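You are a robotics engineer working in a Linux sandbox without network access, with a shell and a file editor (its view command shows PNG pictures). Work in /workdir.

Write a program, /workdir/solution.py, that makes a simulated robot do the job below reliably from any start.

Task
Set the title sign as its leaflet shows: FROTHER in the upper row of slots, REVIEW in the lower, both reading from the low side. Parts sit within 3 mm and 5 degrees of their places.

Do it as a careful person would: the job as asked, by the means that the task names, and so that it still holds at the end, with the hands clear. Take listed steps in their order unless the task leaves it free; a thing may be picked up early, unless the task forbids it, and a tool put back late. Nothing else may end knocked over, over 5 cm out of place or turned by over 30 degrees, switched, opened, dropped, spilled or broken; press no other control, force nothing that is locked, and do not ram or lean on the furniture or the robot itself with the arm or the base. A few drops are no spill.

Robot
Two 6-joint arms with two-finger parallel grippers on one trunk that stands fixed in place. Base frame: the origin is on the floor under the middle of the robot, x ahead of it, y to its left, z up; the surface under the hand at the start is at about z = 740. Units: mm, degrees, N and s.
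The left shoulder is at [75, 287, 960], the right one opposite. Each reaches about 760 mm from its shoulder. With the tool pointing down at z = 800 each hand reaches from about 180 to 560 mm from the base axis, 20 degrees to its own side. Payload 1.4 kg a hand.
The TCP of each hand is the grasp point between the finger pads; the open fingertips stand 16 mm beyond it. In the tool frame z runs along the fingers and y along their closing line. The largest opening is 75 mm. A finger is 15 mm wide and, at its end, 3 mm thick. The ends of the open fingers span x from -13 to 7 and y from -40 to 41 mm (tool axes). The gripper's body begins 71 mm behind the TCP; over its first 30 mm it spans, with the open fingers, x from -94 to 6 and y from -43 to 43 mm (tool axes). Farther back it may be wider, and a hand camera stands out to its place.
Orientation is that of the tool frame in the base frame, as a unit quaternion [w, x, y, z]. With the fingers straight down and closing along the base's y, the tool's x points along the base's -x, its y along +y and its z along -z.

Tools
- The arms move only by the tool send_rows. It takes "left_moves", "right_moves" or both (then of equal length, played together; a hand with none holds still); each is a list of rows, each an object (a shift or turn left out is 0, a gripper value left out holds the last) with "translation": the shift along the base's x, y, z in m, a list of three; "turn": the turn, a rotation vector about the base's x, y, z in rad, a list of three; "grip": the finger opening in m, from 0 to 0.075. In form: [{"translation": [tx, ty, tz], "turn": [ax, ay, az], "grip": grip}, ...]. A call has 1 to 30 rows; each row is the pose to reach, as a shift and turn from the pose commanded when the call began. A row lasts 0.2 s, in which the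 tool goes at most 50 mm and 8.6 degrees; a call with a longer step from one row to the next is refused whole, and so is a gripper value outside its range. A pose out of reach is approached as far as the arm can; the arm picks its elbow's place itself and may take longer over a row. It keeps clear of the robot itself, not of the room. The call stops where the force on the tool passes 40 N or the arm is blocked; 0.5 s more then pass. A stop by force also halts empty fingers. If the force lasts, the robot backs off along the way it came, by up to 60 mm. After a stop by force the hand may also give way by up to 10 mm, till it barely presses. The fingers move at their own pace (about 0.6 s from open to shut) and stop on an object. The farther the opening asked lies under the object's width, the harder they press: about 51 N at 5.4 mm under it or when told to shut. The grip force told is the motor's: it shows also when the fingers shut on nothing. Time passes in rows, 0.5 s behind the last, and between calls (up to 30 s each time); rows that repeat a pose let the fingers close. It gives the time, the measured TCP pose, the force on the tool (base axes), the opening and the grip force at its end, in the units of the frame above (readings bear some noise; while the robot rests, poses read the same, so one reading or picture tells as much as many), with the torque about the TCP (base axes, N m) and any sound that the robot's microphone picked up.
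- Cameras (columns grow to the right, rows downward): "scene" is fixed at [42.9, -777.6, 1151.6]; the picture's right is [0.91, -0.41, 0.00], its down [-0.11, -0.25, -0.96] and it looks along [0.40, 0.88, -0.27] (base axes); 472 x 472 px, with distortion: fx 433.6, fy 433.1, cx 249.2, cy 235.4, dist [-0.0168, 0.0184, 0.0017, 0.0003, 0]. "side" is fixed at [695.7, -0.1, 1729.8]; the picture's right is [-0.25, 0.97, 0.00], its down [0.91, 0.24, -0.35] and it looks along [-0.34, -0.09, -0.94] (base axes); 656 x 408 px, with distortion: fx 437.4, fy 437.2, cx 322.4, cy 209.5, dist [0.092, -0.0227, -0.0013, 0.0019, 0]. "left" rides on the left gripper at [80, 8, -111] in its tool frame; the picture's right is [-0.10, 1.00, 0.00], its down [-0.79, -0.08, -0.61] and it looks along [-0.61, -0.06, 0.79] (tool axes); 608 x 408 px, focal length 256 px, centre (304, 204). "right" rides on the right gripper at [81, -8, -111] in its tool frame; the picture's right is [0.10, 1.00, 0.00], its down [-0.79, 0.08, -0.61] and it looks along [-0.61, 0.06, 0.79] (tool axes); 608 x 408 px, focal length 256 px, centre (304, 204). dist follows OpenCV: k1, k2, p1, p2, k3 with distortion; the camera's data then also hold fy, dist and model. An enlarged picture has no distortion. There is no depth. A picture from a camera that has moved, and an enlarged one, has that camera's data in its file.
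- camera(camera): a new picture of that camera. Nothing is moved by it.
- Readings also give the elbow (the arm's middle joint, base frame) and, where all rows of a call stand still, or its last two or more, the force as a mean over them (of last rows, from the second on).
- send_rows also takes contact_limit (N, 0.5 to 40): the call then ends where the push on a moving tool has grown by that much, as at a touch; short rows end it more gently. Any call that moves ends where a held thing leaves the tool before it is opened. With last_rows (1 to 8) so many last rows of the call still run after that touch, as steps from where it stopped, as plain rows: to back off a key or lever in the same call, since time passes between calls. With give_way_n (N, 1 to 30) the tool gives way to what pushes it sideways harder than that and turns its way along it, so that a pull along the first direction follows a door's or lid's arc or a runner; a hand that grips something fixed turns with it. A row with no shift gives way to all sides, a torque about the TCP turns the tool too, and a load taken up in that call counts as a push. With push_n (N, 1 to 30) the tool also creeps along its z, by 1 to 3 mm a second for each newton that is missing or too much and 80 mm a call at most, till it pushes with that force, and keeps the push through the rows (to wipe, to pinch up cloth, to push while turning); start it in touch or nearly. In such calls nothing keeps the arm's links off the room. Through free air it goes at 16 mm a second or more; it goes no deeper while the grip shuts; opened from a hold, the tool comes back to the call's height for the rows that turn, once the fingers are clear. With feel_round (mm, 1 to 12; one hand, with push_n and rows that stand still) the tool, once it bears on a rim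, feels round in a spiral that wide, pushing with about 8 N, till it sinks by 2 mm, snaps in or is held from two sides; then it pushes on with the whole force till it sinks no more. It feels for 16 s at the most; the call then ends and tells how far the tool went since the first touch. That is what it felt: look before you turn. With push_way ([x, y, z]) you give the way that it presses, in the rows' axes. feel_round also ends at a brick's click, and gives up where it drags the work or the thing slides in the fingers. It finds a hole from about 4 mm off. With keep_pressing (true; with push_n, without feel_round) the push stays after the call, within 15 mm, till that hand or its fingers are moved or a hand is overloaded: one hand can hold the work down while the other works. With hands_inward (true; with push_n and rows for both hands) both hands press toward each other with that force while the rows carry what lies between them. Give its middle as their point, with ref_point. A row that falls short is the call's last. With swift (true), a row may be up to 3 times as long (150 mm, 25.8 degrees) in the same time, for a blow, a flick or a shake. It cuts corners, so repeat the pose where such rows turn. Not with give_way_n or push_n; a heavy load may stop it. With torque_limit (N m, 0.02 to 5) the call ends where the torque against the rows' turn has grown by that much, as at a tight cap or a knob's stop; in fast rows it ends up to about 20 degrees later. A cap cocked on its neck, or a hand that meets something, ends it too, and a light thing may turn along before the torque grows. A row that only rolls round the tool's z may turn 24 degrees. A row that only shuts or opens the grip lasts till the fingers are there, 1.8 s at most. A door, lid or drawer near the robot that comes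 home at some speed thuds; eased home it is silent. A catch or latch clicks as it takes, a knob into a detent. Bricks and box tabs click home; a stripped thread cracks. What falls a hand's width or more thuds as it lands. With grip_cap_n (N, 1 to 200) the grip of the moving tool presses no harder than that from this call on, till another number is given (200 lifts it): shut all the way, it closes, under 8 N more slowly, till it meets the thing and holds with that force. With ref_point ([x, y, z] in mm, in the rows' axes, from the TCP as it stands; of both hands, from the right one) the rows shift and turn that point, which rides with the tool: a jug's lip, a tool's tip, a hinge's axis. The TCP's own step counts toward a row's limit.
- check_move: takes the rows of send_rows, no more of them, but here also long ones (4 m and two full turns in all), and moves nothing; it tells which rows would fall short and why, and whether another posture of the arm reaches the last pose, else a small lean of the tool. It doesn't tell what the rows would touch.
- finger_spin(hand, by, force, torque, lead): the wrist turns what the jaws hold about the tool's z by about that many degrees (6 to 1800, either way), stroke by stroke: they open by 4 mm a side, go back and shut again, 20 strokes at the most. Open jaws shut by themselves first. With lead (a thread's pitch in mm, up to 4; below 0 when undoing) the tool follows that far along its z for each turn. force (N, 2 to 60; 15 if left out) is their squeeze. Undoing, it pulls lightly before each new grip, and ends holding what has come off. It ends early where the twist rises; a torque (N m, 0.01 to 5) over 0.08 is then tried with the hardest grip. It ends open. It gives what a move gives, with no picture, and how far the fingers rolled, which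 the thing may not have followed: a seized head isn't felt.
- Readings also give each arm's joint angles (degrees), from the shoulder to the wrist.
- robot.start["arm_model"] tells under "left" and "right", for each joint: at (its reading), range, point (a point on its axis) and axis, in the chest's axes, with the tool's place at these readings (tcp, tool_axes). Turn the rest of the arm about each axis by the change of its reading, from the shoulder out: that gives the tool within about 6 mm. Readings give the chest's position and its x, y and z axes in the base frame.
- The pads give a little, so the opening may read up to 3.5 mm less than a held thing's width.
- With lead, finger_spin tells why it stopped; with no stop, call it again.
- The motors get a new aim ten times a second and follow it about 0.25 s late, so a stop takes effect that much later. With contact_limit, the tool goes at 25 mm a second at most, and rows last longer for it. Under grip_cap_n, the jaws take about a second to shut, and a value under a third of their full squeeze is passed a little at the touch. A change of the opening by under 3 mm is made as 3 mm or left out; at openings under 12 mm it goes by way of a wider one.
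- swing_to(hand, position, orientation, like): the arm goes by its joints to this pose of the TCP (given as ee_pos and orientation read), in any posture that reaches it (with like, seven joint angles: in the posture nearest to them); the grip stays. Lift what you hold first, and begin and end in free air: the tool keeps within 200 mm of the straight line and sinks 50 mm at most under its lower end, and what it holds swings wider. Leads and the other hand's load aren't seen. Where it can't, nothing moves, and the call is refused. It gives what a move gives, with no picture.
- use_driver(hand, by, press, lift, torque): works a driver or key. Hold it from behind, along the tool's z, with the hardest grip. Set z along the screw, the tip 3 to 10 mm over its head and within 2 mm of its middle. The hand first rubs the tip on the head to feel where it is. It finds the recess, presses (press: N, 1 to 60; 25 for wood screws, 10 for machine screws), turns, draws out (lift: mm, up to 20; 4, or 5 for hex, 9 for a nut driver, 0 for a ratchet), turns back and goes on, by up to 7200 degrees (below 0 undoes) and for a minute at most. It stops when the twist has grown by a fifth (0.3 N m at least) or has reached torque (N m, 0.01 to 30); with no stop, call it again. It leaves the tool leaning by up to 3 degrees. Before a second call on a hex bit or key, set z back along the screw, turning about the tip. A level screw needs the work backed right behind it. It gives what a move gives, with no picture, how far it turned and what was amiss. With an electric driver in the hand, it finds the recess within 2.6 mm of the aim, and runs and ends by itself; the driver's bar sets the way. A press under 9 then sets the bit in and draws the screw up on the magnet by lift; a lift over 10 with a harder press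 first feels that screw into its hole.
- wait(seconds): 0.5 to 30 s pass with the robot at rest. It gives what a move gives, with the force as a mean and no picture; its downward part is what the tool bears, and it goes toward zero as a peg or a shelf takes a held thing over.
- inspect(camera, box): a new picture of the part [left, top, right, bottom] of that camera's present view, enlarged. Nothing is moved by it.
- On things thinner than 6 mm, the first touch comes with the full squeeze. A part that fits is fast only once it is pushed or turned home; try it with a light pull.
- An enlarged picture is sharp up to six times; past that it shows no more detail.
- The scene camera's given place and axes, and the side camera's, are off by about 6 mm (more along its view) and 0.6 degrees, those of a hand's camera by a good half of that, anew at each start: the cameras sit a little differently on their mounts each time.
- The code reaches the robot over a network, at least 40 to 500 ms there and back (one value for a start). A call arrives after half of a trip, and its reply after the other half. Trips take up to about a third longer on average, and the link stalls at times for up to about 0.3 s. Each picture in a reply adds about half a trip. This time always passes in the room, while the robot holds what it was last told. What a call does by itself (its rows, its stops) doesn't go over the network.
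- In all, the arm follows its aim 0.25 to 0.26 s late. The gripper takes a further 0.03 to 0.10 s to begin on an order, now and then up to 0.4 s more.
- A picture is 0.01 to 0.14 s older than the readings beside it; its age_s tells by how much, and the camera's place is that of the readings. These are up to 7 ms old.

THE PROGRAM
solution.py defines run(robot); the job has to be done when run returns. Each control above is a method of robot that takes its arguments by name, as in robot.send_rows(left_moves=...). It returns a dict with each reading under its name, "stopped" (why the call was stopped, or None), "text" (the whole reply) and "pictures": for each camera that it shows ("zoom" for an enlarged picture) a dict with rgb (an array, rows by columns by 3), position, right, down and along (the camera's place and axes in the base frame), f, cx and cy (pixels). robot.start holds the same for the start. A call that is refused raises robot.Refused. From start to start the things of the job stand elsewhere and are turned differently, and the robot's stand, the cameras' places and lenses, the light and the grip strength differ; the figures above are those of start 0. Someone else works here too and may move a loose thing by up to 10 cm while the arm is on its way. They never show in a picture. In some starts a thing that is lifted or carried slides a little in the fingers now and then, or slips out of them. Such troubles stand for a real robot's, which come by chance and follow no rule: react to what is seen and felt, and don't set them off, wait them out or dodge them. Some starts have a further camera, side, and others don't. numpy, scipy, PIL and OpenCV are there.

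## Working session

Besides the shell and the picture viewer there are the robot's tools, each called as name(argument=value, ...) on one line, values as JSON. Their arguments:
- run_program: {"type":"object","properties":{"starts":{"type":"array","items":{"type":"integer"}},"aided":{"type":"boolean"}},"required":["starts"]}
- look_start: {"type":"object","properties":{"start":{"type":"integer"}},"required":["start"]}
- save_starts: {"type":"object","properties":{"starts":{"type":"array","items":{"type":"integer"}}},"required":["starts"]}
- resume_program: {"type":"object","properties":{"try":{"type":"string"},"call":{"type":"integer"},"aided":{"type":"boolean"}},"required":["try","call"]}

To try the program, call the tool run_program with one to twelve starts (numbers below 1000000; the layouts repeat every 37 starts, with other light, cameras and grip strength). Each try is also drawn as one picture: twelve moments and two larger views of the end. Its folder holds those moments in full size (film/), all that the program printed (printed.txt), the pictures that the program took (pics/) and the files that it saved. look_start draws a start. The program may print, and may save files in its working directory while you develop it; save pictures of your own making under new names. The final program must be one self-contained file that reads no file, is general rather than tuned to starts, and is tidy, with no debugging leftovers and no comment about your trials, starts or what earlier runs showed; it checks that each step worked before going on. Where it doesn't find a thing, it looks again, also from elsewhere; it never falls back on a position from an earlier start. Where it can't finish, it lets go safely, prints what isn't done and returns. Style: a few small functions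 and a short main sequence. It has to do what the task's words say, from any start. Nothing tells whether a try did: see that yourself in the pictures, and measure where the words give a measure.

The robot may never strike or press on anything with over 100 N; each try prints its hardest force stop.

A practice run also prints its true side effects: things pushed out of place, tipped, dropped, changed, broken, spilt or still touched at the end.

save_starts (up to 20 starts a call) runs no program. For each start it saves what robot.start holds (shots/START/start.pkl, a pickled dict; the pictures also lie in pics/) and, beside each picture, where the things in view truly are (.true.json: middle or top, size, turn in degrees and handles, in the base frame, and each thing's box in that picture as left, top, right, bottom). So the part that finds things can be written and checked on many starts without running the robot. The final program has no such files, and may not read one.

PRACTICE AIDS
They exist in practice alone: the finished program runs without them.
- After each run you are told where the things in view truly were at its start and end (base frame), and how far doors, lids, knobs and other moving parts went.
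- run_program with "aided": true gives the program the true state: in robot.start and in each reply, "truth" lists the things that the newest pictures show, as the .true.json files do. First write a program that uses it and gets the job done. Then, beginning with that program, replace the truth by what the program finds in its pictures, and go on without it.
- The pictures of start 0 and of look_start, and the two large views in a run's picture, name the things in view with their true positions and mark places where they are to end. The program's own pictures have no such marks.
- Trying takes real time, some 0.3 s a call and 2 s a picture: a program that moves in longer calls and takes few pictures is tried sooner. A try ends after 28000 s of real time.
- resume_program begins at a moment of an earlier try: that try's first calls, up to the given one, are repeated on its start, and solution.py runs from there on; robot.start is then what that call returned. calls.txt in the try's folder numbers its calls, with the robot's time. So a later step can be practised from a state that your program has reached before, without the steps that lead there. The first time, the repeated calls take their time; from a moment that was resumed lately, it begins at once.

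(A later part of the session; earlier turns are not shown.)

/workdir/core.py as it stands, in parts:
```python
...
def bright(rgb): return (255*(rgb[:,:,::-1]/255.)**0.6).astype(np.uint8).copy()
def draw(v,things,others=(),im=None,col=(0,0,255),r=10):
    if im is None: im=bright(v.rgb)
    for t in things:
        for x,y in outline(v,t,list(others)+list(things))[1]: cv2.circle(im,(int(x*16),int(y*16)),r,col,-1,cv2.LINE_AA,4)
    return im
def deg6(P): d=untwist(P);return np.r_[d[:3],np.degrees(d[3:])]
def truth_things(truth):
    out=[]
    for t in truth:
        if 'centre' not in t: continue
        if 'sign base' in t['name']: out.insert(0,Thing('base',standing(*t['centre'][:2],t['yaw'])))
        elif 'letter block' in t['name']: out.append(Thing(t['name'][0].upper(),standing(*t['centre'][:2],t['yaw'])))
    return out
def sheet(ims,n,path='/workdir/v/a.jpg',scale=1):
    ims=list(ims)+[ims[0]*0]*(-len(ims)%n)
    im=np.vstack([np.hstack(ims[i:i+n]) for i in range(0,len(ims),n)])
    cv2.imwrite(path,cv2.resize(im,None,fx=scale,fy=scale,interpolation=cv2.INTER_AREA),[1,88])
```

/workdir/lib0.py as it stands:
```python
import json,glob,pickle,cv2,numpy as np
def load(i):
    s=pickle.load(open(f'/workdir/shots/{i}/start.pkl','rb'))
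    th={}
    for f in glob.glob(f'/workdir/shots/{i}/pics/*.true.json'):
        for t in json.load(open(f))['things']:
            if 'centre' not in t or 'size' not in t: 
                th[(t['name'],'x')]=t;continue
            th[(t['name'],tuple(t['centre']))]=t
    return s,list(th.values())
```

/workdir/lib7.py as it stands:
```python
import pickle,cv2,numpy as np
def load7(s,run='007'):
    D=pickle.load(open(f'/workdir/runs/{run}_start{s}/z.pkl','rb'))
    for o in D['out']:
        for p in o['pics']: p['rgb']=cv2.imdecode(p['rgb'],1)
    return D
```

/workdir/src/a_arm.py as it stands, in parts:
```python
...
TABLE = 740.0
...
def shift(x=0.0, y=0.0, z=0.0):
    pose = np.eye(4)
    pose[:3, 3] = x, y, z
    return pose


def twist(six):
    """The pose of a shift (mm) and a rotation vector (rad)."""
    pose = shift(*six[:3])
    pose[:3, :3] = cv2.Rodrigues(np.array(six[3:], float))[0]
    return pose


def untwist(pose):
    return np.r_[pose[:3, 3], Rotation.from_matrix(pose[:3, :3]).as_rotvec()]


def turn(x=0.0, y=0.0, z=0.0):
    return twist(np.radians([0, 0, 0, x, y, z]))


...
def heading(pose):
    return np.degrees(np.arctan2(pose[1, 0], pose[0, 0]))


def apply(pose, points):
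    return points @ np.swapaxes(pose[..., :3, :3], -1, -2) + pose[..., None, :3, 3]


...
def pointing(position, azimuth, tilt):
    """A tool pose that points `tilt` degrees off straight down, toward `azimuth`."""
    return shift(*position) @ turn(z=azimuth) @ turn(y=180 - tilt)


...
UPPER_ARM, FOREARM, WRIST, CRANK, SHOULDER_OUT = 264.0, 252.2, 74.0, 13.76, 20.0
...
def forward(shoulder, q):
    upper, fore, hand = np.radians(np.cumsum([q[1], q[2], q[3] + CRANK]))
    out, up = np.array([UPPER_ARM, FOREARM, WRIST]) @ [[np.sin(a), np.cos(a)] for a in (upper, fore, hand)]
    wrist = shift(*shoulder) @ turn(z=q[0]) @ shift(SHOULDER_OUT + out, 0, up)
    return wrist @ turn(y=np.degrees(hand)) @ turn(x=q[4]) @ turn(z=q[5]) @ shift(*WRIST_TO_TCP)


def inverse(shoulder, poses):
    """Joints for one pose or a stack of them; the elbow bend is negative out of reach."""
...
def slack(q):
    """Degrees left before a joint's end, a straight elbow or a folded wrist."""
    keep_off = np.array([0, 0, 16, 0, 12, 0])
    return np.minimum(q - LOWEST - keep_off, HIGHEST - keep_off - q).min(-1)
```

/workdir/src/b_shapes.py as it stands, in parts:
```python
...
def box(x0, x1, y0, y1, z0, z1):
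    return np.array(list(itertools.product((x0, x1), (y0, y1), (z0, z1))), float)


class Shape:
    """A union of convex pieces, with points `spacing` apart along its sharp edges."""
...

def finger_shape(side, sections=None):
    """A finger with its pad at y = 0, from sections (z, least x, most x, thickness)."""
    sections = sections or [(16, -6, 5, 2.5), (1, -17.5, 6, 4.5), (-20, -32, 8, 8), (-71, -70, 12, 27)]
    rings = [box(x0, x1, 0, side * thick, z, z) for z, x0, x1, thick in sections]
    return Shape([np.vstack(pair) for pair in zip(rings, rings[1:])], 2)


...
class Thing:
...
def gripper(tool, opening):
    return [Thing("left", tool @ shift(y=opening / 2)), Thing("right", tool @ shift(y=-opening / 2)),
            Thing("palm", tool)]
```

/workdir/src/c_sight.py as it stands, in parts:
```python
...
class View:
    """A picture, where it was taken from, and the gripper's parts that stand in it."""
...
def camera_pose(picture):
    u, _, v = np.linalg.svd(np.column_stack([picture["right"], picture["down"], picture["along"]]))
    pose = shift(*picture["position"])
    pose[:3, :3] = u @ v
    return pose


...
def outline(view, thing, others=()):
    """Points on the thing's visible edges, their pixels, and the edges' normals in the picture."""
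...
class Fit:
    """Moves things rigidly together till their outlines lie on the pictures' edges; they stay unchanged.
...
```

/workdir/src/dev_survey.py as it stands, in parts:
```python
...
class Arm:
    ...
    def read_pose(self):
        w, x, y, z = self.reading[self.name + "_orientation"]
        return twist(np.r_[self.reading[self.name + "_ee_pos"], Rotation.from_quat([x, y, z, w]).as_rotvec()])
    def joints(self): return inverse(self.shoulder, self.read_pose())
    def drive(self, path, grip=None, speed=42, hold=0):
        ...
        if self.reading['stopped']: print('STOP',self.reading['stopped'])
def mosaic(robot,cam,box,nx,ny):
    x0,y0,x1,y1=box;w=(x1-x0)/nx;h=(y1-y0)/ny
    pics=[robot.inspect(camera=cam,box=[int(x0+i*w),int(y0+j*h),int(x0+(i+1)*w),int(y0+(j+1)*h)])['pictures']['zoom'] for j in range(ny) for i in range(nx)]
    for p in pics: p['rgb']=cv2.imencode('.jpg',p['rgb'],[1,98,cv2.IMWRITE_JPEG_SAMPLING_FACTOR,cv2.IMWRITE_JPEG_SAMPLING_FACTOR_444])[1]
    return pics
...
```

```bash
cd /workdir && python3 - <<'E'
import re
s=open('src/b_shapes.py').read()
a=s.index('def finger_shape');b=s.index('ROWS = ')
s=s[:a]+'''def finger_shape(side):
    sections = [(-5.7, 5.6, 0.15, 2.7, 16), (-18, 6.2, 0.15, 5.4, 1), (-27.6, 6.6, 0.6, 7.2, -10),
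                (-36.8, 7.4, 1.1, 10.6, -20), (-45, 8, 1.4, 18.4, -35), (-66, 11, 2, 29, -71)]
    rings = [box(x0, x1, side * y0, side * y1, z, z) for x0, x1, y0, y1, z in sections]
    return Shape([np.vstack(pair) for pair in zip(rings, rings[1:])], 2)


'''+s[b:]
open('src/b_shapes.py','w').write(s)
E
cat > t9.py <<'E'
from core import *
import pickle
S=pickle.load(open('fing.pkl','rb'));M=pickle.load(open('mounts.pkl','rb'))
sets=[[(View(dict(rgb=r,f=f,cx=c[0]+.5,cy=c[1]+.5),p),w) for r,p,f,c,w in s] for s in S]
ims=[]
for s,m in zip(sets,M):
    R=[]
    for v,w in s[:2]:
        G=gripper(np.eye(4),w);f=Fit([v],G[:2],[3,3,4,.3,.3,.3],(30,15,8,4,3),G);R.append(np.r_[deg6(f.move)-m,f.support]);ims.append(draw(v,[Thing(t.name,f.move@t.pose) for t in G]))
    print(*R)
sheet(ims[:6],3,scale=.85)
E
export OMP_NUM_THREADS=1; time python3 t9.py
```

```text
[-0.02  0.01 -1.03  0.05  0.12 -0.06  0.53] [ 0.05 -0.03 -1.95 -0.11 -0.45 -0.2   0.45]
[ 0.11 -0.15 -0.17  0.12 -0.49 -0.08  0.57] [-0.07 -0.04 -1.39 -0.25 -0.18 -0.43  0.49]
[ 0.11  0.03 -0.69  0.04  0.02 -0.02  0.59] [-0.03 -0.08 -1.18 -0.11 -0.14 -0.22  0.49]
[ 0.39 -0.1  -0.65  0.21 -0.47 -0.    0.57] [-0.25 -0.08 -0.16 -0.16 -0.26 -0.23  0.52]
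[ 0.15  0.03 -1.03  0.09  0.42 -0.11  0.5 ] [ 0.27  0.07 -1.72 -0.24 -0.19 -0.13  0.48]
[ 0.1   0.23 -0.25  0.24 -0.65  0.34  0.49] [ 0.07  0.09 -1.6  -0.24 -0.32  0.13  0.48]
[-0.04  0.12 -0.6   0.08  0.18  0.14  0.63] [ 0.48  0.05 -2.49 -0.09 -0.32 -0.03  0.51]
[-0.15  0.   -0.62 -0.03  0.1   0.03  0.53] [ 0.28 -0.04 -2.03  0.13 -0.16  0.22  0.49]
[-0.34  0.04 -0.61  0.09 -0.38  0.07  0.51] [-0.23  0.12 -1.67 -0.13 -0.89 -0.13  0.47]
[ 0.12  0.11 -0.45  0.26 -0.55  0.36  0.55] [ 0.16  0.03 -2.38  0.14 -0.44  0.2   0.42]
[ 0.1   0.03 -1.07 -0.05  0.46 -0.02  0.58] [ 0.15  0.05 -1.29 -0.2  -0.17 -0.12  0.52]
[-0.13 -0.13 -0.79  0.08  0.02 -0.02  0.49] [ 0.42 -0.08 -2.12  0.34 -0.08  0.04  0.46]
[-0.28  0.38 -1.2   0.25  0.11  0.47  0.53] [ 0.29  0.03 -3.52  0.09 -0.35  0.36  0.4 ]
[-0.13 -0.08 -0.63 -0.13  0.17 -0.07  0.61] [-0.15 -0.1  -1.11 -0.21 -0.31 -0.09  0.45]
[-0.11 -0.25 -0.12 -0.04 -0.04 -0.46  0.55] [ 0.04  0.02 -2.81 -0.31 -0.4  -0.5   0.42]
[ 0.07  0.08 -0.36  0.17 -0.59  0.31  0.54] [ 0.08 -0.02 -2.07  0.25 -0.24  0.17  0.45]
real	0m3.163s
user	0m2.684s
sys	0m0.474s
```

```bash
cd /workdir && cat >> src/c_sight.py <<'E'


def edge_maps(view, shrink):
    """Reduced maps, one for each of eight directions, that stand out where the picture has such edges."""
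    small = cv2.resize(np.log(view.rgb + np.float32(20)), None, fx=1 / shrink, fy=1 / shrink,
                       interpolation=cv2.INTER_AREA)
    slope_x, slope_y = cv2.Sobel(small, -1, 1, 0) / 8, cv2.Sobel(small, -1, 0, 1) / 8
    maps = []
    for angle in np.arange(8, dtype=np.float32) * np.float32(np.pi / 8):
        across, along = (norm(slope_x * np.cos(a) + slope_y * np.sin(a), axis=2) for a in (angle, angle + np.pi / 2))
        contrast = np.maximum(across - 1.5 * along, 0)
        strength = contrast / (contrast + 0.03)
        maps.append(cv2.GaussianBlur(strength, (0, 0), 0.8) - cv2.GaussianBlur(strength, (0, 0), 5))
    return np.array(maps)


def direction_bins(normals):
    return np.round(np.arctan2(normals[:, 1], normals[:, 0]) * 8 / np.pi).astype(int) % 8


def rough_moves(views, things, degrees):
    """Motions of the things that may make up for a camera aimed that far off, the likeliest first."""
    camera, shrink = views[0].pose, max(2, round(views[0].focal / 170))
    span = int(views[0].focal * np.radians(degrees) / shrink)
    maps = [np.pad(edge_maps(view, shrink), ((0, 0), (span, span + 1), (span, span + 1))) for view in views]
    ray = (inv(camera) @ things[0].pose)[:3, 3]
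    ray, found = ray / norm(ray), []
    for roll, depth in itertools.product(np.radians(degrees) * np.linspace(-0.5, 0.5, 5), (-12, 0, 12)):
        change = twist(np.r_[depth * ray, roll * ray])
        moved = [Thing(thing.name, camera @ change @ inv(camera) @ thing.pose) for thing in things]
        votes = np.zeros((2 * span + 1, 2 * span + 1), np.float32)
        for (view, edges), thing in itertools.product(zip(views, maps), moved):
            _, pixels, normals = outline(view, thing)
            for (x, y), direction in zip(((pixels + 0.5) / shrink).astype(int), direction_bins(normals)):
                votes += edges[direction, y:y + 2 * span + 1, x:x + 2 * span + 1]
        y, x = np.unravel_index(votes.argmax(), votes.shape)
        aim = ray + np.array([x - span, y - span, 0]) * shrink * ray[2] / views[0].focal
        found.append((votes.max(), camera @ twist(np.r_[0, 0, 0, np.cross(ray, aim / norm(aim))]) @ change @ inv(camera)))
    return [move for _, move in sorted(found, key=lambda pair: -pair[0])]
E
cat > t10.py <<'E'
from core import *
from lib7 import *
import time
OUT={}
for s in (0,2,8,9,14,15,16,21):
  D=load7(s);TH=truth_things(D['start']['truth']);base=TH[0]
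  for n in('left','right'):
    sh=np.array([60,300*(1 if n=='left' else -1),0])+np.array(D['start']['chest position'])
    o=[o for o in D['out'] if o['tag']=='fingers' and o['name']==n][0]
    mount=inv(o['pose'])@camera_pose(o['pics'][0]);G=gripper(np.eye(4),o['w'])
    mount1=inv(Fit([View(o['pics'][0],mount)],G[:2],[3,3,4,.3,.3,.3],(30,15,8,4,3),G).move)@mount
    L=[];t0=time.time();line=''
    for o in D['out']:
        if o['tag']!='hand' or o['name']!=n: continue
        V=[View(p,o['pose']@mount1,gripper(o['pose'],0)) for p in o['pics']]
        fits=[(Fit(V,[Thing('base',m@base.pose)],[20,20,20,4,4,4],(8,5,3))) for m in rough_moves(V,[base],9)[:4]]
        f=max(fits,key=lambda f:f.support*f.count**.5)
        for v in V: v.pose=base.pose@inv(f.pose)@v.pose
        p1=V[0].pose
        g=Fit(V,TH,[8,8,8,2,2,2],(14,9,6,4,3))
        for v in V: v.pose=inv(g.move)@v.pose
        d=deg6(inv(p1)@V[0].pose)
        line+=' [%.2f %.2f %.1f %.1f]'%(f.support,g.support,norm(d[:3]),norm(d[3:]))
        L.append(dict(q=inverse(sh,o['pose']),aim=o['aim'],cam=V[0].pose,cam1=p1,sup=g.support,k=o['k']))
    print(s,n[0],len(TH),line,'%.0fs'%(time.time()-t0))
    OUT[s,n]=(sh,mount,mount1,L)
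pickle.dump(OUT,open('reg.pkl','wb'))
E
export OMP_NUM_THREADS=1; time python3 t10.py
```

```text
0 l 16  [0.71 0.63 12.5 1.5] [0.67 0.62 3.9 0.4] [0.77 0.65 6.6 0.9] [0.78 0.65 2.7 0.4] [0.59 0.27 6.2 1.5] [0.59 0.60 3.5 0.6] [0.54 0.36 1.0 0.2] 4s
0 r 16  [0.76 0.67 3.5 0.4] [0.71 0.67 0.8 0.2] [0.77 0.68 3.7 0.6] [0.79 0.68 2.2 0.5] [0.72 0.65 1.7 0.4] [0.75 0.66 1.1 0.3] [0.78 0.72 2.8 0.5] 4s
2 l 16  [0.68 0.63 10.8 1.2] [0.69 0.65 7.0 0.9] [0.76 0.62 7.4 1.3] [0.73 0.62 3.9 0.6] [0.74 0.59 4.3 1.1] [0.76 0.68 5.0 0.9] 3s
2 r 16  [0.78 0.70 12.5 1.5] [0.79 0.69 6.1 0.7] [0.79 0.67 8.6 1.2] [0.83 0.67 3.9 0.7] [0.81 0.65 2.2 0.2] [0.76 0.65 4.3 0.9] [0.76 0.64 3.2 0.6] 4s
8 l 16  [0.73 0.68 6.0 0.6] [0.70 0.67 7.1 0.8] [0.71 0.64 6.2 0.8] [0.78 0.65 1.9 0.5] [0.76 0.65 2.0 0.5] [0.75 0.65 2.5 0.4] 3s
8 r 16  [0.77 0.70 6.8 0.7] [0.69 0.67 2.7 0.4] [0.77 0.64 6.5 0.8] [0.76 0.65 2.6 0.4] [0.77 0.68 2.3 0.4] [0.73 0.69 2.5 0.4] [0.78 0.71 1.1 0.2] 4s
9 l 16  [0.73 0.62 0.9 0.2] [0.65 0.60 3.7 0.4] [0.73 0.61 6.2 0.8] [0.76 0.62 3.3 0.5] [0.74 0.63 2.6 0.4] [0.73 0.64 3.3 0.6] [0.74 0.63 2.5 0.4] 4s
9 r 16  [0.80 0.68 2.6 0.3] [0.73 0.71 2.2 0.3] [0.77 0.69 5.0 0.8] [0.78 0.69 3.3 0.6] [0.71 0.65 1.6 0.3] [0.75 0.66 1.0 0.3] [0.80 0.64 2.7 0.5] 3s
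14 l 16  [0.69 0.64 9.3 1.1] [0.68 0.65 5.7 0.6] [0.78 0.64 7.3 1.1] [0.79 0.64 2.8 0.7] [0.80 0.61 1.3 0.6] [0.76 0.60 3.1 0.7] [0.76 0.59 4.0 0.7] 4s
14 r 16  [0.70 0.64 8.4 0.9] [0.67 0.65 4.8 0.6] [0.75 0.64 7.2 0.9] [0.78 0.64 4.4 0.6] [0.77 0.61 2.5 0.4] [0.74 0.62 3.8 0.6] [0.75 0.64 4.0 0.7] 4s
15 l 15  [0.73 0.63 12.3 1.5] [0.71 0.62 6.5 0.8] [0.78 0.60 6.6 1.1] [0.79 0.59 3.3 0.7] [0.74 0.59 3.1 0.9] [0.77 0.61 5.7 1.1] 3s
15 r 15  [0.69 0.63 8.3 1.0] [0.74 0.63 6.3 0.8] [0.71 0.64 9.3 1.3] [0.73 0.64 4.9 0.8] [0.69 0.64 4.7 1.0] [0.76 0.68 3.0 0.5] 3s
16 l 15  [0.74 0.63 7.4 0.9] [0.71 0.64 4.7 0.6] [0.79 0.64 5.7 0.8] [0.80 0.65 1.1 0.5] [0.73 0.62 1.5 0.3] [0.77 0.61 2.1 0.6] [0.75 0.65 3.2 0.6] 4s
16 r 15  [0.81 0.68 11.8 1.4] [0.73 0.67 4.3 0.5] [0.78 0.68 7.5 0.9] [0.78 0.67 2.6 0.4] [0.77 0.67 2.2 0.4] [0.76 0.67 2.7 0.4] [0.79 0.74 2.2 0.4] 4s
21 l 16  [0.78 0.71 9.0 1.0] [0.69 0.64 4.1 0.4] [0.81 0.68 5.6 0.8] [0.82 0.71 2.6 0.5] [0.78 0.67 2.1 0.5] [0.78 0.66 3.1 0.6] [0.80 0.63 2.0 0.5] 4s
21 r 16  [0.76 0.67 5.1 0.6] [0.71 0.65 4.1 0.5] [0.76 0.65 4.9 0.6] [0.77 0.64 3.2 0.5] [0.78 0.64 2.3 0.4] [0.72 0.64 3.0 0.5] [0.78 0.65 2.3 0.5] 4s
real	1m1.798s
user	1m1.581s
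sys	0m0.171s
```

```bash
cd /workdir && cat > t11.py <<'E'
from core import *
import pickle
OUT=pickle.load(open('reg.pkl','rb'))
def torques(q):
    a=np.radians(np.cumsum([q[1],q[2],q[3]+CRANK]));s=np.sin(a);cy=np.cos(np.radians(q[4]))
    h=s[2]*(0.74+1.0*cy)*0.1   # hand
    f=s[1]*(.252*2.0)+h;u=s[0]*(.264*3.2)+f
    return np.array([0,u,f,h,0.1*np.sin(np.radians(q[4]))*np.cos(a[2]),0])
def err(A,B): return np.r_[A[:3,3]-B[:3,3],np.degrees(untwist(A@inv(B))[3:])]
def run(sig,name,show=False):
    R=[];X=[]
    for (s,n),(sh,m0,m1,L) in OUT.items():
        L=[l for l in L if l['sup']>.5]
        def pred(x,l):
            q=l['q'];t=torques(q)
            dq=x[:6]+x[6:12]*t+x[12:18]*np.sign(l['aim']-q)
            return twist(np.r_[x[18:21],np.radians(x[21:24])])@shift(0,0,960)@shift(0,0,-960)@forward(sh,q+dq)@twist(np.r_[x[24:27],np.radians(x[27:30])])@m1
        def res(x): return np.concatenate([err(l['cam'],pred(x*sig,l))/[1,1,1,.15,.15,.15] for l in L]+[x])
        r=least_squares(res,np.zeros(30),loss='soft_l1');x=r.x*sig;X.append(x)
        R+=[err(l['cam'],pred(x,l)) for l in L]
        if show: print(s,n[0],x[:6],x[7:11],x[12:18],x[18:24],x[24:])
    print(name,np.std(R,0))
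    if show: print(np.mean(X,0),np.std(X,0),sep='\n')
z=[0]*6
run(np.r_[[3]*6,z,z,z,z],'offs')
run(np.r_[[3]*6,z,z,2,2,0,0,0,.3,1,1,1,.3,.3,.3],'offs+w+m')
run(np.r_[[3]*6,0,2,2,5,5,0,z,2,2,0,0,0,.3,1,1,1,.3,.3,.3],'sag')
run(np.r_[[3]*6,z,[.3]*6,2,2,0,0,0,.3,1,1,1,.3,.3,.3],'back')
run(np.r_[[3]*6,0,2,2,5,5,0,[.3]*6,2,2,0,0,0,.3,1,1,1,.3,.3,.3],'all',True)
E
export OMP_NUM_THREADS=1; time python3 t11.py
```

```text
offs [2.07 3.07 3.17 0.29 0.24 0.14]
offs+w+m [0.97 1.06 1.15 0.11 0.16 0.14]
sag [0.91 1.13 1.09 0.1  0.09 0.13]
back [0.84 0.84 1.08 0.1  0.15 0.14]
0 l [ 0.74  1.92 -0.04  4.35  0.76  1.54] [-1.92  0.07 -1.01  0.33] [ 0.02  0.2  -0.15 -0.03 -0.1  -0.04] [12.64 -0.16  0.    0.   -0.   -0.35] [-0.5   0.2  -0.07 -0.08  0.01  0.  ]
0 r [-0.02  0.39 -0.55 -1.11 -0.51 -1.67] [-0.01 -0.12  1.1  -1.32] [-0.14  0.03  0.06  0.   -0.06  0.03] [-7.46  1.28  0.   -0.    0.   -0.28] [ 0.15 -0.41 -0.1   0.06 -0.3   0.01]
2 l [-0.46  1.35 -0.08  0.19 -1.5   0.93] [-1.17  0.49  1.66  3.6 ] [-0.18  0.14 -0.13 -0.11 -0.12 -0.11] [ 0.33 -0.25  0.   -0.    0.   -0.05] [-0.25 -0.16 -0.32  0.16 -0.    0.02]
2 r [-0.46 -0.75 -0.15  0.72  0.5   0.91] [ 0.57  0.65  3.3  -5.12] [-0.07 -0.03 -0.02  0.01  0.02 -0.02] [ 1.5   1.85  0.   -0.    0.    0.2 ] [ 0.28 -0.05 -0.21  0.1  -0.42  0.01]
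8 l [-0.52 -0.31  0.1  -2.14 -0.02  2.05] [0.12 0.31 2.54 6.54] [-0.11 -0.05 -0.01  0.02 -0.06 -0.03] [-4.7  -0.06 -0.   -0.   -0.    0.3 ] [-0.06 -0.66 -0.31  0.02  0.15  0.06]
8 r [ 0.23 -1.31  0.31 -1.1   0.68 -0.04] [ 0.82  0.2   4.21 -0.59] [-0.06 -0.06  0.01  0.01  0.03 -0.06] [-1.75  1.31  0.    0.   -0.   -0.14] [ 0.23  0.07  0.16  0.02 -0.32 -0.01]
9 l [-0.27  0.61 -0.25  2.64 -3.2  -1.85] [-0.08 -0.21  2.9   4.28] [-0.16 -0.06  0.04  0.08 -0.07 -0.05] [ 6.13 -1.6  -0.    0.   -0.   -0.5 ] [-0.2   0.08 -0.18  0.16  0.35 -0.02]
9 r [ 0.59 -0.57 -0.04 -2.86  0.68 -0.41] [ 0.34 -0.28  1.13  1.88] [-0.08  0.01  0.01 -0.07  0.02  0.08] [-11.58   1.08  -0.     0.     0.    -0.28] [ 1.05  0.24 -0.82  0.09 -0.01 -0.02]
14 l [ 0.02 -0.18  0.22  0.93 -0.69  0.44] [0.12 0.1  0.51 1.57] [-0.12 -0.07  0.01  0.03 -0.04  0.03] [ 1.12  0.06  0.   -0.   -0.   -0.12] [-0.74  0.07  0.47  0.26 -0.06 -0.  ]
14 r [-0.26 -0.71 -0.5  -2.39 -1.93 -3.7 ] [0.35 1.24 2.09 0.3 ] [-0.24 -0.02 -0.09 -0.04 -0.08 -0.14] [-7.66  1.61  0.    0.    0.   -0.27] [ 1.19  0.9  -0.59  0.34 -0.27 -0.07]
15 l [-0.13 -0.49 -0.46 -0.46 -0.01  1.02] [0.34 0.46 1.95 2.99] [-0.15  0.06  0.09 -0.01 -0.09 -0.02] [-2.81 -0.68 -0.   -0.   -0.    0.22] [-0.11 -0.19 -0.06 -0.07  0.25  0.02]
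15 r [ 1.04 -2.    1.02 -3.16  2.16  3.01] [0.61 0.69 4.69 5.1 ] [-0.23 -0.09 -0.1   0.04 -0.06 -0.09] [-4.51  0.93  0.    0.    0.   -0.24] [ 0.38  0.41 -0.87 -0.09  0.07 -0.01]
16 l [-0.17  0.21  0.04 -2.83  0.18  1.14] [-0.2  -0.41  2.4   1.81] [-0.01 -0.05 -0.11  0.   -0.01  0.01] [-14.66   0.     0.    -0.    -0.     0.37] [-0.15 -0.01 -0.11  0.12  0.25  0.01]
16 r [-1.13 -0.65 -0.11  1.2  -2.21  2.43] [0.58 0.72 0.53 2.74] [-0.   -0.08  0.1   0.05  0.04  0.05] [ 2.21 -0.95 -0.   -0.    0.    0.16] [ 0.17 -1.14 -0.04 -0.34  0.32  0.07]
21 l [ 0.88 -0.35  0.22 -1.58  3.38  0.37] [0.19 0.52 3.2  5.27] [-0.04 -0.02 -0.04 -0.04  0.03  0.01] [-4.54  0.68  0.    0.    0.    0.4 ] [-0.09  0.11  0.03  0.14  0.2  -0.  ]
21 r [-0.26 -0.35 -0.18 -2.69 -1.45  0.14] [ 0.22  0.16  0.43 -0.2 ] [-0.04 -0.02 -0.11 -0.11  0.01  0.08] [-11.44   0.23  -0.     0.    -0.    -0.36] [ 0.2  -0.23 -0.55  0.02 -0.26  0.02]
all [0.83 0.85 0.96 0.08 0.08 0.13]
[-0.01 -0.2  -0.03 -0.64 -0.2   0.39  0.    0.05  0.29  1.98  1.82  0.   -0.1  -0.01 -0.03 -0.01 -0.03 -0.02 -2.95  0.33  0.    0.    0.   -0.06  0.1  -0.05 -0.22  0.06 -0.    0.01]
[0.56 0.92 0.36 2.11 1.6  1.65 0.   0.67 0.42 1.46 2.84 0.   0.07 0.08 0.08 0.05 0.05 0.06 6.78 0.94 0.   0.   0.   0.28 0.48 0.44 0.34 0.15 0.24 0.03]
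real	1m13.108s
user	1m13.055s
sys	0m0.040s
```

```bash
cd /workdir && python3 - <<'E'
s=open('t11.py').read()
s=s[:s.index("run(np.r_[[3]*6,z,z,z,z]")]+'''run(np.r_[[3]*6,z,z,12,12,12,0,0,0,z],'offs+w3')
run(np.r_[[3]*6,z,z,12,12,12,0,0,0,0,0,0,.3,.3,.3],'offs+w3+mr')
run(np.r_[[3]*6,0,1,1,4,4,0,z,12,12,12,0,0,0,0,0,0,.3,.3,.3],'sag')
run(np.r_[[3]*6,0,1,1,4,4,0,[.15]*6,12,12,12,0,0,0,0,0,0,.3,.3,.3],'all',True)
'''
open('t11.py','w').write(s)
E
export OMP_NUM_THREADS=1; time python3 t11.py | cut -c1-175
```

```text
offs+w3 [1.04 1.08 1.16 0.24 0.2  0.14]
offs+w3+mr [1.01 0.94 1.09 0.11 0.17 0.14]
sag [0.98 0.98 1.06 0.1  0.1  0.13]
0 l [0.17 1.58 1.   3.76 0.77 1.33] [-1.91 -0.01 -1.76  1.17] [ 0.01  0.14 -0.11  0.03 -0.09 -0.04] [17.15 -0.3   3.15  0.   -0.    0.  ] [-0.    0.   -0.   -0.18 -0.02  0.02]
0 r [-0.44  0.48 -0.34 -1.46 -0.52 -1.86] [-0.04  0.02  0.96 -0.83] [-0.1   0.01  0.04  0.01 -0.05  0.05] [-9.61  1.41  1.75 -0.   -0.   -0.  ] [-0.    0.   -0.   -0.02 -0.32 
2 l [-0.47  1.08  0.39 -0.17 -1.48  0.98] [-0.82  0.17  0.97  2.92] [-0.15  0.09 -0.07 -0.05 -0.1  -0.07] [-0.23 -0.3   2.43 -0.   -0.    0.  ] [-0.   -0.   -0.    0.16  0.05 
2 r [-0.41 -0.84  0.01  0.92  0.46  0.74] [ 0.57  0.23  4.26 -2.65] [-0.05 -0.02 -0.02 -0.01  0.01  0.  ] [ 2.98  3.23 -0.59 -0.   -0.    0.  ] [ 0.   -0.    0.    0.06 -0.53 
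8 l [ 0.1  -0.16  0.65 -2.65  0.01  2.36] [0.11 0.08 0.92 4.54] [-0.06 -0.05 -0.01  0.01 -0.04 -0.01] [-9.94 -1.27  2.97  0.    0.   -0.  ] [-0.   -0.    0.    0.19  0.24  0.0
8 r [-0.04 -1.19 -0.02 -0.81  0.69 -0.19] [ 0.75  0.14  4.04 -0.69] [-0.05 -0.05 -0.    0.01  0.03 -0.05] [-3.09  2.11 -1.53 -0.   -0.    0.  ] [-0.    0.   -0.   -0.06 -0.31 
9 l [-0.7   0.35  0.    2.55 -3.19 -1.78] [-0.04 -0.    2.37  4.69] [-0.14 -0.06 -0.01  0.04 -0.05 -0.03] [ 9.23 -3.18  0.59 -0.   -0.    0.  ] [-0.   -0.   -0.    0.19  0.33 
9 r [ 0.2  -0.32 -0.04 -3.21  0.69 -0.54] [0.26 0.02 1.05 2.11] [-0.04  0.01  0.04 -0.03  0.03  0.1 ] [-15.15   0.75   1.78  -0.    -0.    -0.  ] [ 0.   -0.   -0.    0.02 -0.0
14 l [-0.09 -0.44  0.09  1.26 -0.69  0.43] [0.19 0.03 0.67 0.88] [-0.12 -0.04  0.02  0.01 -0.03  0.02] [ 3.   -0.98 -1.95 -0.   -0.   -0.  ] [-0.    0.   -0.    0.26 -0.03  0.
14 r [-0.92 -0.43 -0.58 -2.09 -1.93 -4.07] [0.32 0.4  2.62 0.76] [-0.12  0.   -0.02  0.02 -0.03 -0.03] [-12.72   3.31  -0.99   0.     0.    -0.  ] [ 0.    0.   -0.    0.13 -0.
15 l [ 0.28 -0.32 -0.05 -0.83 -0.05  1.22] [0.27 0.18 1.4  1.77] [-0.11  0.01  0.04  0.01 -0.05  0.01] [-5.45 -2.03  1.73 -0.   -0.   -0.  ] [ 0.    0.   -0.    0.07  0.31 -0.
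15 r [ 0.35 -1.65  1.29 -3.31  2.14  2.57] [0.54 0.22 3.17 4.87] [-0.16 -0.02 -0.04  0.02 -0.04 -0.04] [-10.16   3.46   2.5    0.     0.    -0.  ] [-0.   -0.    0.   -0.36  0.
16 l [ 0.33  0.36 -0.   -3.07  0.19  1.29] [-0.18 -0.1   1.29  1.04] [-0.01 -0.05 -0.08  0.02 -0.02  0.01] [-17.93  -0.07   1.76   0.    -0.     0.  ] [-0.    0.    0.    0.18
16 r [-0.75 -0.78  0.09  1.34 -2.21  2.6 ] [0.55 0.28 1.38 2.14] [-0.02 -0.06  0.05  0.01  0.02  0.04] [ 4.74 -2.87 -1.11 -0.    0.   -0.  ] [ 0.    0.    0.   -0.23  0.33  0.
21 l [ 1.25 -0.14  0.24 -1.62  3.35  0.37] [0.12 0.22 2.31 2.62] [-0.03 -0.01 -0.02 -0.02  0.03  0.01] [-7.37  1.72  0.03  0.   -0.    0.  ] [-0.   -0.   -0.    0.15  0.32 -0.
21 r [-0.64 -0.03  0.18 -3.28 -1.43  0.08] [ 0.13  0.1   0.49 -0.35] [-0.04 -0.01 -0.06 -0.03  0.01  0.07] [-14.65  -0.88   3.2    0.    -0.    -0.  ] [ 0.   -0.    0.   -0.02
all [0.9  0.84 0.98 0.08 0.08 0.12]
[-0.11 -0.15  0.18 -0.79 -0.2   0.35  0.    0.05  0.12  1.63  1.56  0.   -0.07 -0.01 -0.01  0.   -0.02  0.   -4.33  0.26  0.98  0.    0.    0.    0.    0.    0.    0.03  0.01 
[0.54 0.79 0.45 2.15 1.6  1.72 0.   0.62 0.13 1.43 2.05 0.   0.05 0.05 0.05 0.02 0.04 0.04 9.47 2.07 1.71 0.   0.   0.   0.   0.   0.   0.17 0.27 0.04]
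real	0m41.350s
user	0m41.254s
sys	0m0.069s
```

```bash
cd /workdir && cat > t12.py <<'E'
from core import *
from lib0 import load
for i in range(26):
    s,tr=load(i);TH=truth_things([t for t in tr if 'size' in t]);b=TH[0]
    sg=1 if heading(b.pose)<0 else -1
    far=[t for t in TH[1:] if t.pose[0,3]>min(560,b.pose[0,3]-20)]
    gap=min(-sg*(inv(b.pose)@t.pose)[1,3]-45 for t in TH[1:] if t not in far and abs((inv(b.pose)@t.pose)[0,3])<175)
    print(i,len(TH),'base',b.pose[:2,3],'%.0f'%heading(b.pose),'R' if sg<0 else '','gap %.0f'%gap,' '.join('%s(%.0f,%.0f,%.0f|%.0f,%.0f)'%(t.name,*t.pose[:2,3],heading(t.pose),*(inv(b.pose)@t.pose)[:2,3]*sg) for t in far))
s,tr=load(8)
for t in tr:
    if 'letter' not in t['name']: print({k:v for k,v in t.items() if k!='box'})
E
python3 t12.py
```

```text
0 16 base [559.  -8.] -89  gap 42 
1 16 base [ 581. -119.] -92  gap 44 V(670,-149,157|27,90)
2 16 base [ 596. -142.] 92 R gap 38 
3 15 base [557. -93.] -91  gap 44 V(642,-58,-78|-36,84)
4 15 base [ 613. -162.] -82  gap 57 E(641,-416,-140|255,-8)
5 16 base [ 617. -180.] -96  gap 68 
6 15 base [565. -26.] -88  gap 61 
7 15 base [577. -58.] -85  gap 34 O(677,-107,-30|58,95) I(621,-269,-96|214,25)
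8 16 base [ 590. -187.] -89  gap 43 F(678,-393,70|208,84) E(685,-61,90|-124,97) E(706,-228,-109|43,115)
9 16 base [567. -90.] -88  gap 42 H(616,163,61|-251,58)
10 16 base [540. -30.] -90  gap 48 R(632,-56,130|26,92)
11 16 base [ 590. -130.] -90  gap 63 V(686,-84,155|-46,96) I(681,-297,132|167,91)
12 15 base [558.   5.] 81 R gap 54 
13 16 base [490. -30.] -90  gap 41 V(596,40,-70|-70,106) E(591,-49,24|19,101)
14 16 base [587. -38.] -91  gap 42 R(689,-30,19|-10,102) E(685,50,46|-90,96)
15 15 base [687.  73.] 92 R gap 114 H(581,76,111|-7,-106) R(696,-178,158|251,0) I(594,-203,-35|273,-103)
16 15 base [548. -77.] -82  gap 63 T(568,126,-23|-198,48)
17 16 base [ 604. -137.] 91 R gap 53 R(654,72,-153|-208,54) I(568,79,34|-217,-32)
18 16 base [ 609. -211.] -80  gap 89 O(571,12,-156|-226,1)
19 14 base [688. -75.] -91  gap 106 R(593,24,158|-97,-97) V(570,-330,-86|257,-114) I(600,-145,-81|72,-87)
20 15 base [542.  19.] 79 R gap 65 O(527,-247,-115|264,36)
21 16 base [582.   4.] -88  gap 47 R(661,239,122|-232,87) R(667,72,-97|-65,87)
22 15 base [565. -54.] -87  gap 44 
23 16 base [577. -57.] -90  gap 60 V(644,-309,-122|252,67) E(654,-124,-91|67,77)
24 16 base [490. -30.] -90  gap 62 H(578,-21,-131|-9,88) I(576,-127,-22|97,86)
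25 16 base [ 624. -258.] -89  gap 43 O(568,-10,1|-249,-52) E(649,-37,18|-221,29)
{'name': 'stepped sign base', 'centre': [590.0, -187.0, 781.0], 'size': [312.0, 90.0, 82.0], 'yaw': -89.0, 'tilt': 0, 'foot_top_z': [740.0, 822.0]}
```

```bash
cd /workdir && cat > t13.py <<'E'
from core import *
import pickle
ims=[]
for s in(0,9,10):
    D=pickle.load(open(f'runs/006_start{s}/z.pkl','rb'))
    print([(o['tag']) for o in D['out'] if not o['tag'].startswith('hand')][-6:])
    for o in D['out']:
        if 'grip' in o['tag']: ims.append((s,o,D['start']))
print(len(ims),ims[0][1].keys())
E
python3 t13.py; ls v
```

```text
a.jpg
a.png
b.jpg
m_left0.jpg
m_left1.jpg
m_right0.jpg
m_right1.jpg
m_scene0.jpg
m_scene1.jpg
m_side0.jpg
m_side1.jpgTraceback (most recent call last):
  File "/workdir/t13.py", line 6, in <module>
    print([(o['tag']) for o in D['out'] if not o['tag'].startswith('hand')][-6:])
                                               ^^^^^^^^^^^^^^^^^^^
AttributeError: 'dict' object has no attribute 'startswith'
```

```bash
cd /workdir && cat > t13.py <<'E'
from core import *
import pickle
ims=[]
def readpose(r,h):
    w,x,y,z=r[h+'_orientation'];return twist(np.r_[r[h+'_ee_pos'],Rotation.from_quat([x,y,z,w]).as_rotvec()])
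B=[box(-94,12,-48,48,-100,-71),box(-76,-12,-32,32,-170,-100),box(66,96,-22,22,-130,-96),box(-12,90,-10,10,-135,-115)]
for s in(0,9,10):
    D=pickle.load(open(f'runs/006_start{s}/z.pkl','rb'))
    for o in D['out']:
        if isinstance(o['tag'],str) and not o['tag'].startswith('hand') and 'letter' not in o['tag']:
            print(s,o['tag'],o['cam'])
            if o['cam']=='scene' and o['tag'] in('left','right','gripper','grip'):pass
            v=View(o['pic'],camera_pose(o['pic']));im=bright(v.rgb)
            for h in('left','right'):
              for b in B:
                px=v.pixels(apply(readpose(D['start'],h),b)).astype(int)
                for i,j in itertools.combinations(range(8),2):
                    if bin(i^j).count('1')==1: cv2.line(im,tuple(map(int,px[i])),tuple(map(int,px[j])),(0,0,255),1)
            if im.shape[0]==472 and 'base' not in o['tag']: ims.append(im)
sheet(ims[:6],3)
E
python3 t13.py
```

```text
0 grip scene
0 fingers right
0 grip scene
0 fingers right
0 grip scene
0 fingers right
0 grip scene
0 fingers right
0 grip scene
0 fingers right
9 grip scene
9 fingers right
9 grip scene
9 fingers right
9 grip scene
9 fingers right
9 grip scene
9 fingers right
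9 grip scene
9 fingers right
10 grip scene
10 fingers right
10 grip scene
10 fingers right
10 grip scene
10 fingers right
10 grip scene
10 fingers right
10 grip scene
10 fingers right
```

View /workdir/v/a.jpg

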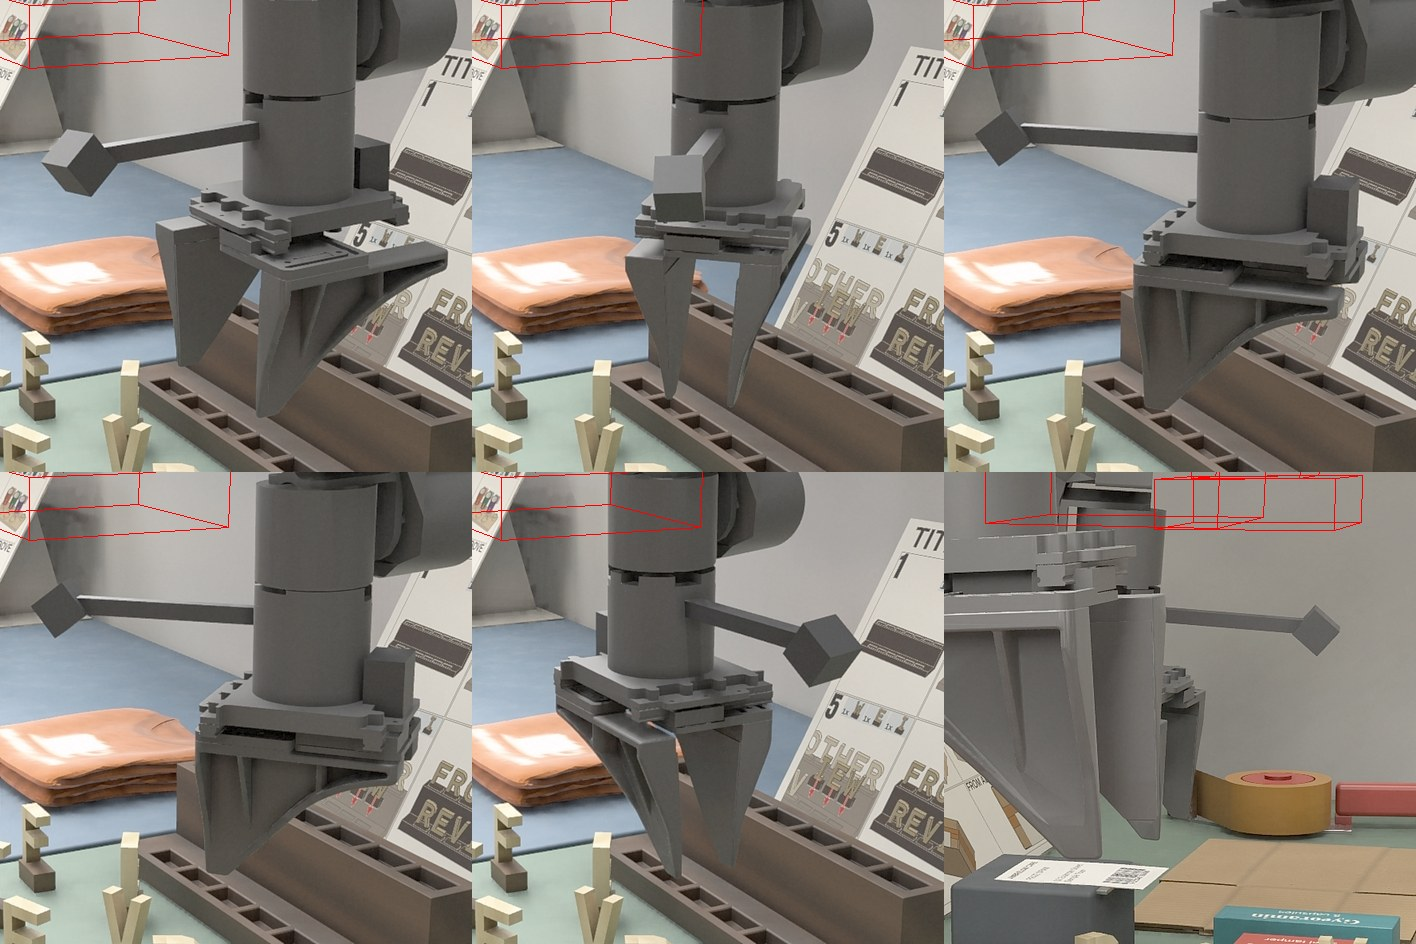

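```bash
cd /workdir && cat > src/f_plan.py <<'E'


# ---------------------------------------------------------------- room for the hand

CORNER, CELLS = np.array([0.0, -700.0]), (1400, 1000)  # the map of the table: 1 mm cells


def skin(corners, spacing):
    """Points all over the faces of a block given by eight corners in the order of box()."""
    cube = corners.reshape(2, 2, 2, 3)
    counts = [int(np.ceil(norm(np.diff(cube, axis=a), axis=-1).max() / spacing)) + 1 for a in range(3)]
    parts = np.stack(np.meshgrid(*[np.linspace(0, 1, n) for n in counts], indexing="ij"), -1).reshape(-1, 3)
    parts = parts[((parts == 0) | (parts == 1)).any(1)]
    return np.einsum("ni,nj,nk,ijkc->nc", *np.stack([1 - parts.T, parts.T], -1), cube)


FINGER_SKIN = np.vstack([skin(np.stack([piece[:8:2], piece[8::2]], 1), 5) for piece in SHAPES["left"].pieces])
BODY_SKIN = np.vstack([skin(block, 11) for block in (
    box(-98, 16, -52, 52, -104, -68), box(-80, -8, -36, 36, -230, -104), box(-12, 80, -12, 12, -138, -116),
    apply(shift(88, 0, -121) @ turn(y=-37), box(-16, 16, -25, 25, -16, 16)))])


def hand_skin(opening):
    finger = FINGER_SKIN + [0, opening / 2, 0]
    return np.vstack([finger, finger * [1, -1, 1], BODY_SKIN])


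def height_map(things):
    heights = np.zeros(CELLS, np.uint8)
    blocks = [(thing.pose, block) for thing in things for block in outer_blocks(thing)]
    for corners in sorted((apply(*block) for block in blocks), key=lambda corners: corners[:, 2].max()):
        shadow = cv2.convexHull(np.round(corners[:, :2] - CORNER).astype(np.int32))
        cv2.fillConvexPoly(heights, shadow, int(corners[:, 2].max() - TABLE))
    return heights


def outer_blocks(thing):
    if thing.name == "base":
        return [box(-156, 156, -45, 5, 0, 22), box(-156, 156, 5, 45, 0, 82)]
    half = thing.shape.corners[8:, 0].max()
    return [FOOT, box(-half, half, -6, 6, 0, LETTER_HEIGHT)]


class Room:
    """Tells how much room points have when they come straight down to their places."""
    MARGINS = (0, 1, 2, 4, 7, 10)

    def __init__(self, heights):
        self.maps = [cv2.dilate(heights, cv2.getStructuringElement(cv2.MORPH_ELLIPSE, (2 * m + 1,) * 2))
                     for m in self.MARGINS]

    def around(self, poses, points):
        """The widest margin (mm) that the points keep at each pose; -1 where they collide."""
        placed = apply(poses, points)
        x, y = np.moveaxis(np.clip(np.round(placed[..., :2] - CORNER), 0, np.array(CELLS[::-1]) - 1).astype(int), -1, 0)
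        free = [(placed[..., 2] - TABLE - m > heights[y, x]).all(-1) for m, heights in zip(self.MARGINS, self.maps)]
        return np.array([-1, *self.MARGINS])[np.sum(free, 0)]


# ---------------------------------------------------------------- grasps

GRIP_HEIGHTS = dict(O=43, R=49, H=54, V=60, W=60)  # where a letter is widest; the top bar for the others


def grasps(name):
    """Rows of (the tool in the letter's frame, width, tilt): across the letter's width, then its faces."""
    width = 2 * SHAPES[name].corners[8:, 0].max()
    kinds = [(azimuth, width, GRIP_HEIGHTS.get(name, 57)) for azimuth in (90, -90)] + [(0, 12, 46), (180, 12, 46)]
    return [(pointing([0, 0, height], azimuth, tilt) @ shift(3, 0, -6), across, tilt)
            for azimuth, across, height in kinds for tilt in range(-20, 71, 3)]
E
cat > t14.py <<'E'
from core import *
from lib0 import load
SH=[np.array([60,300.,960]),np.array([60,-300.,960])]
print(len(FINGER_SKIN),len(BODY_SKIN))
for i in range(26):
    s,tr=load(i);TH=truth_things([t for t in tr if 'size' in t]);b=TH[0]
    for t in TH[1:]:
        if t.pose[0,3]<560: continue
        room=Room(height_map([o for o in TH if o is not t]));res=[];near=(-99,)
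        for k,(hold,w,tilt) in enumerate(grasps(t.name)):
            P=t.pose@hold
            for a,sh in zip('LR',SH):
                sl=min(slack(inverse(sh,shift(z=dz)@P)) for dz in(0,40,90))
                if sl>-30:
                    m=room.around(P,hand_skin(w+12))
                    if m>=1: near=max(near,(round(sl),a,int(w),tilt))
                    if sl>0: res.append((int(m),a,int(w),tilt))
        ok=[r for r in res if r[0]>=1]
        print(i,t.name,t.pose[:2,3],round(heading(t.pose)),len(res),len(ok),max(ok) if ok else ('NONE',min(res,key=lambda r:r[3]) if res else None,near))
E
export OMP_NUM_THREADS=1; time python3 t14.py
```

```text
1066 1010
1 V [ 670. -149.] 157 13 0 ('NONE', (-1, 'R', 12, 46), (-99,))
3 V [642. -58.] -78 12 0 ('NONE', (-1, 'R', 32, 40), (-29, 'R', 32, 37))
4 E [ 641. -416.] -140 22 19 (10, 'R', 32, 64)
7 O [ 677. -107.] -30 12 0 ('NONE', (-1, 'R', 32, 55), (-99,))
7 I [ 621. -269.] -96 16 15 (10, 'R', 20, 40)
8 F [ 678. -393.] 70 11 5 (10, 'R', 32, 40)
8 E [685. -61.] 90 7 0 ('NONE', (0, 'R', 32, 52), (-9, 'R', 32, 49))
8 E [ 706. -228.] -109 8 2 (4, 'R', 32, 49)
9 H [616. 163.] 61 17 13 (10, 'L', 32, 61)
10 R [632. -56.] 130 18 0 ('NONE', (-1, 'R', 32, 40), (-99,))
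11 V [686. -84.] 155 9 0 ('NONE', (-1, 'R', 12, 61), (-99,))
11 I [ 681. -297.] 132 16 8 (4, 'R', 20, 64)
13 V [596.  40.] -70 31 11 (7, 'L', 12, 40)
13 E [591. -49.] 24 25 3 (4, 'R', 12, 34)
14 R [689. -30.] 19 7 0 ('NONE', (-1, 'R', 12, 52), (-99,))
14 E [685.  50.] 46 10 0 ('NONE', (-1, 'L', 32, 52), (-99,))
15 H [581.  76.] 111 38 28 (10, 'L', 32, 34)
15 R [ 696. -178.] 158 8 0 ('NONE', (-1, 'R', 12, 49), (-99,))
15 I [ 594. -203.] -35 34 28 (10, 'R', 20, 64)
16 T [568. 126.] -23 25 16 (10, 'L', 12, 58)
17 R [654.  72.] -153 18 5 (10, 'L', 32, 61)
17 I [568.  79.] 34 43 38 (10, 'L', 20, 64)
18 O [571.  12.] -156 37 30 (10, 'R', 12, 55)
19 R [593.  24.] 158 28 11 (10, 'L', 12, 37)
19 V [ 570. -330.] -86 30 29 (10, 'R', 32, 64)
19 I [ 600. -145.] -81 16 15 (10, 'R', 20, 55)
21 R [661. 239.] 122 19 11 (10, 'L', 32, 43)
21 R [667.  72.] -97 10 0 ('NONE', (-1, 'L', 32, 43), (-99,))
23 V [ 644. -309.] -122 21 16 (10, 'R', 32, 43)
23 E [ 654. -124.] -91 11 0 ('NONE', (-1, 'R', 32, 40), (-99,))
24 H [578. -21.] -131 27 0 ('NONE', (-1, 'R', 12, 31), (-99,))
24 I [ 576. -127.] -22 40 4 (2, 'R', 20, 28)
25 O [568. -10.] 1 41 29 (10, 'R', 12, 58)
25 E [649. -37.] 18 12 2 (2, 'L', 32, 67)
real	0m3.754s
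user	0m3.583s
sys	0m0.140s
```

```bash
cd /workdir && cat > src/dev_lag.py <<'E'

def run(robot):
    rng=np.random.default_rng(1);log=[]
    DB=np.array([.26,.85,1.,.6,.15,.3])
    for name in('right','left'):
        a=Arm(robot,name)
        for P in(pointing([600,-60*-a.side,930],0,42),pointing([360,60*a.side,900],20,25)):
            a.drive([inverse(a.shoulder,shift(z=40)@P)],grip=40,hold=1)
            for d in([0,0,0],[0,0,-20],[2,1,-30],[1,-1,-34],[0,0,-40],[-2,0,-40],[-2,2,-40],[0,0,-36],[0,0,-50],[0,0,-20]):
                goal=inverse(a.shoulder,shift(*d)@P)
                for it in range(2):
                    q0=a.joints();e=goal-q0
                    aim=np.where(abs(e)>.04,goal+DB*np.sign(e),a.aim)
                    a.drive([aim],speed=12,hold=it)
                    log.append((name,it,q0,goal,aim,a.joints(),(a.read_pose()-forward(a.shoulder,goal))[:3,3],a.reading['t'],a.reading[name+'_wrist_force']))
        a.drive([inverse(a.shoulder,pointing([380,360*a.side,1090],10*a.side,40))])
    pickle.dump(log,open('z.pkl','wb'))
E
python3 - <<'E'
s=open('/workdir/src/dev_survey.py').read()
open('/workdir/solution.py','w').write(open('/workdir/src/a_arm.py').read()+s[:s.index('def mosaic')]+open('/workdir/src/dev_lag.py').read())
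E
```

```text
(no output)
```

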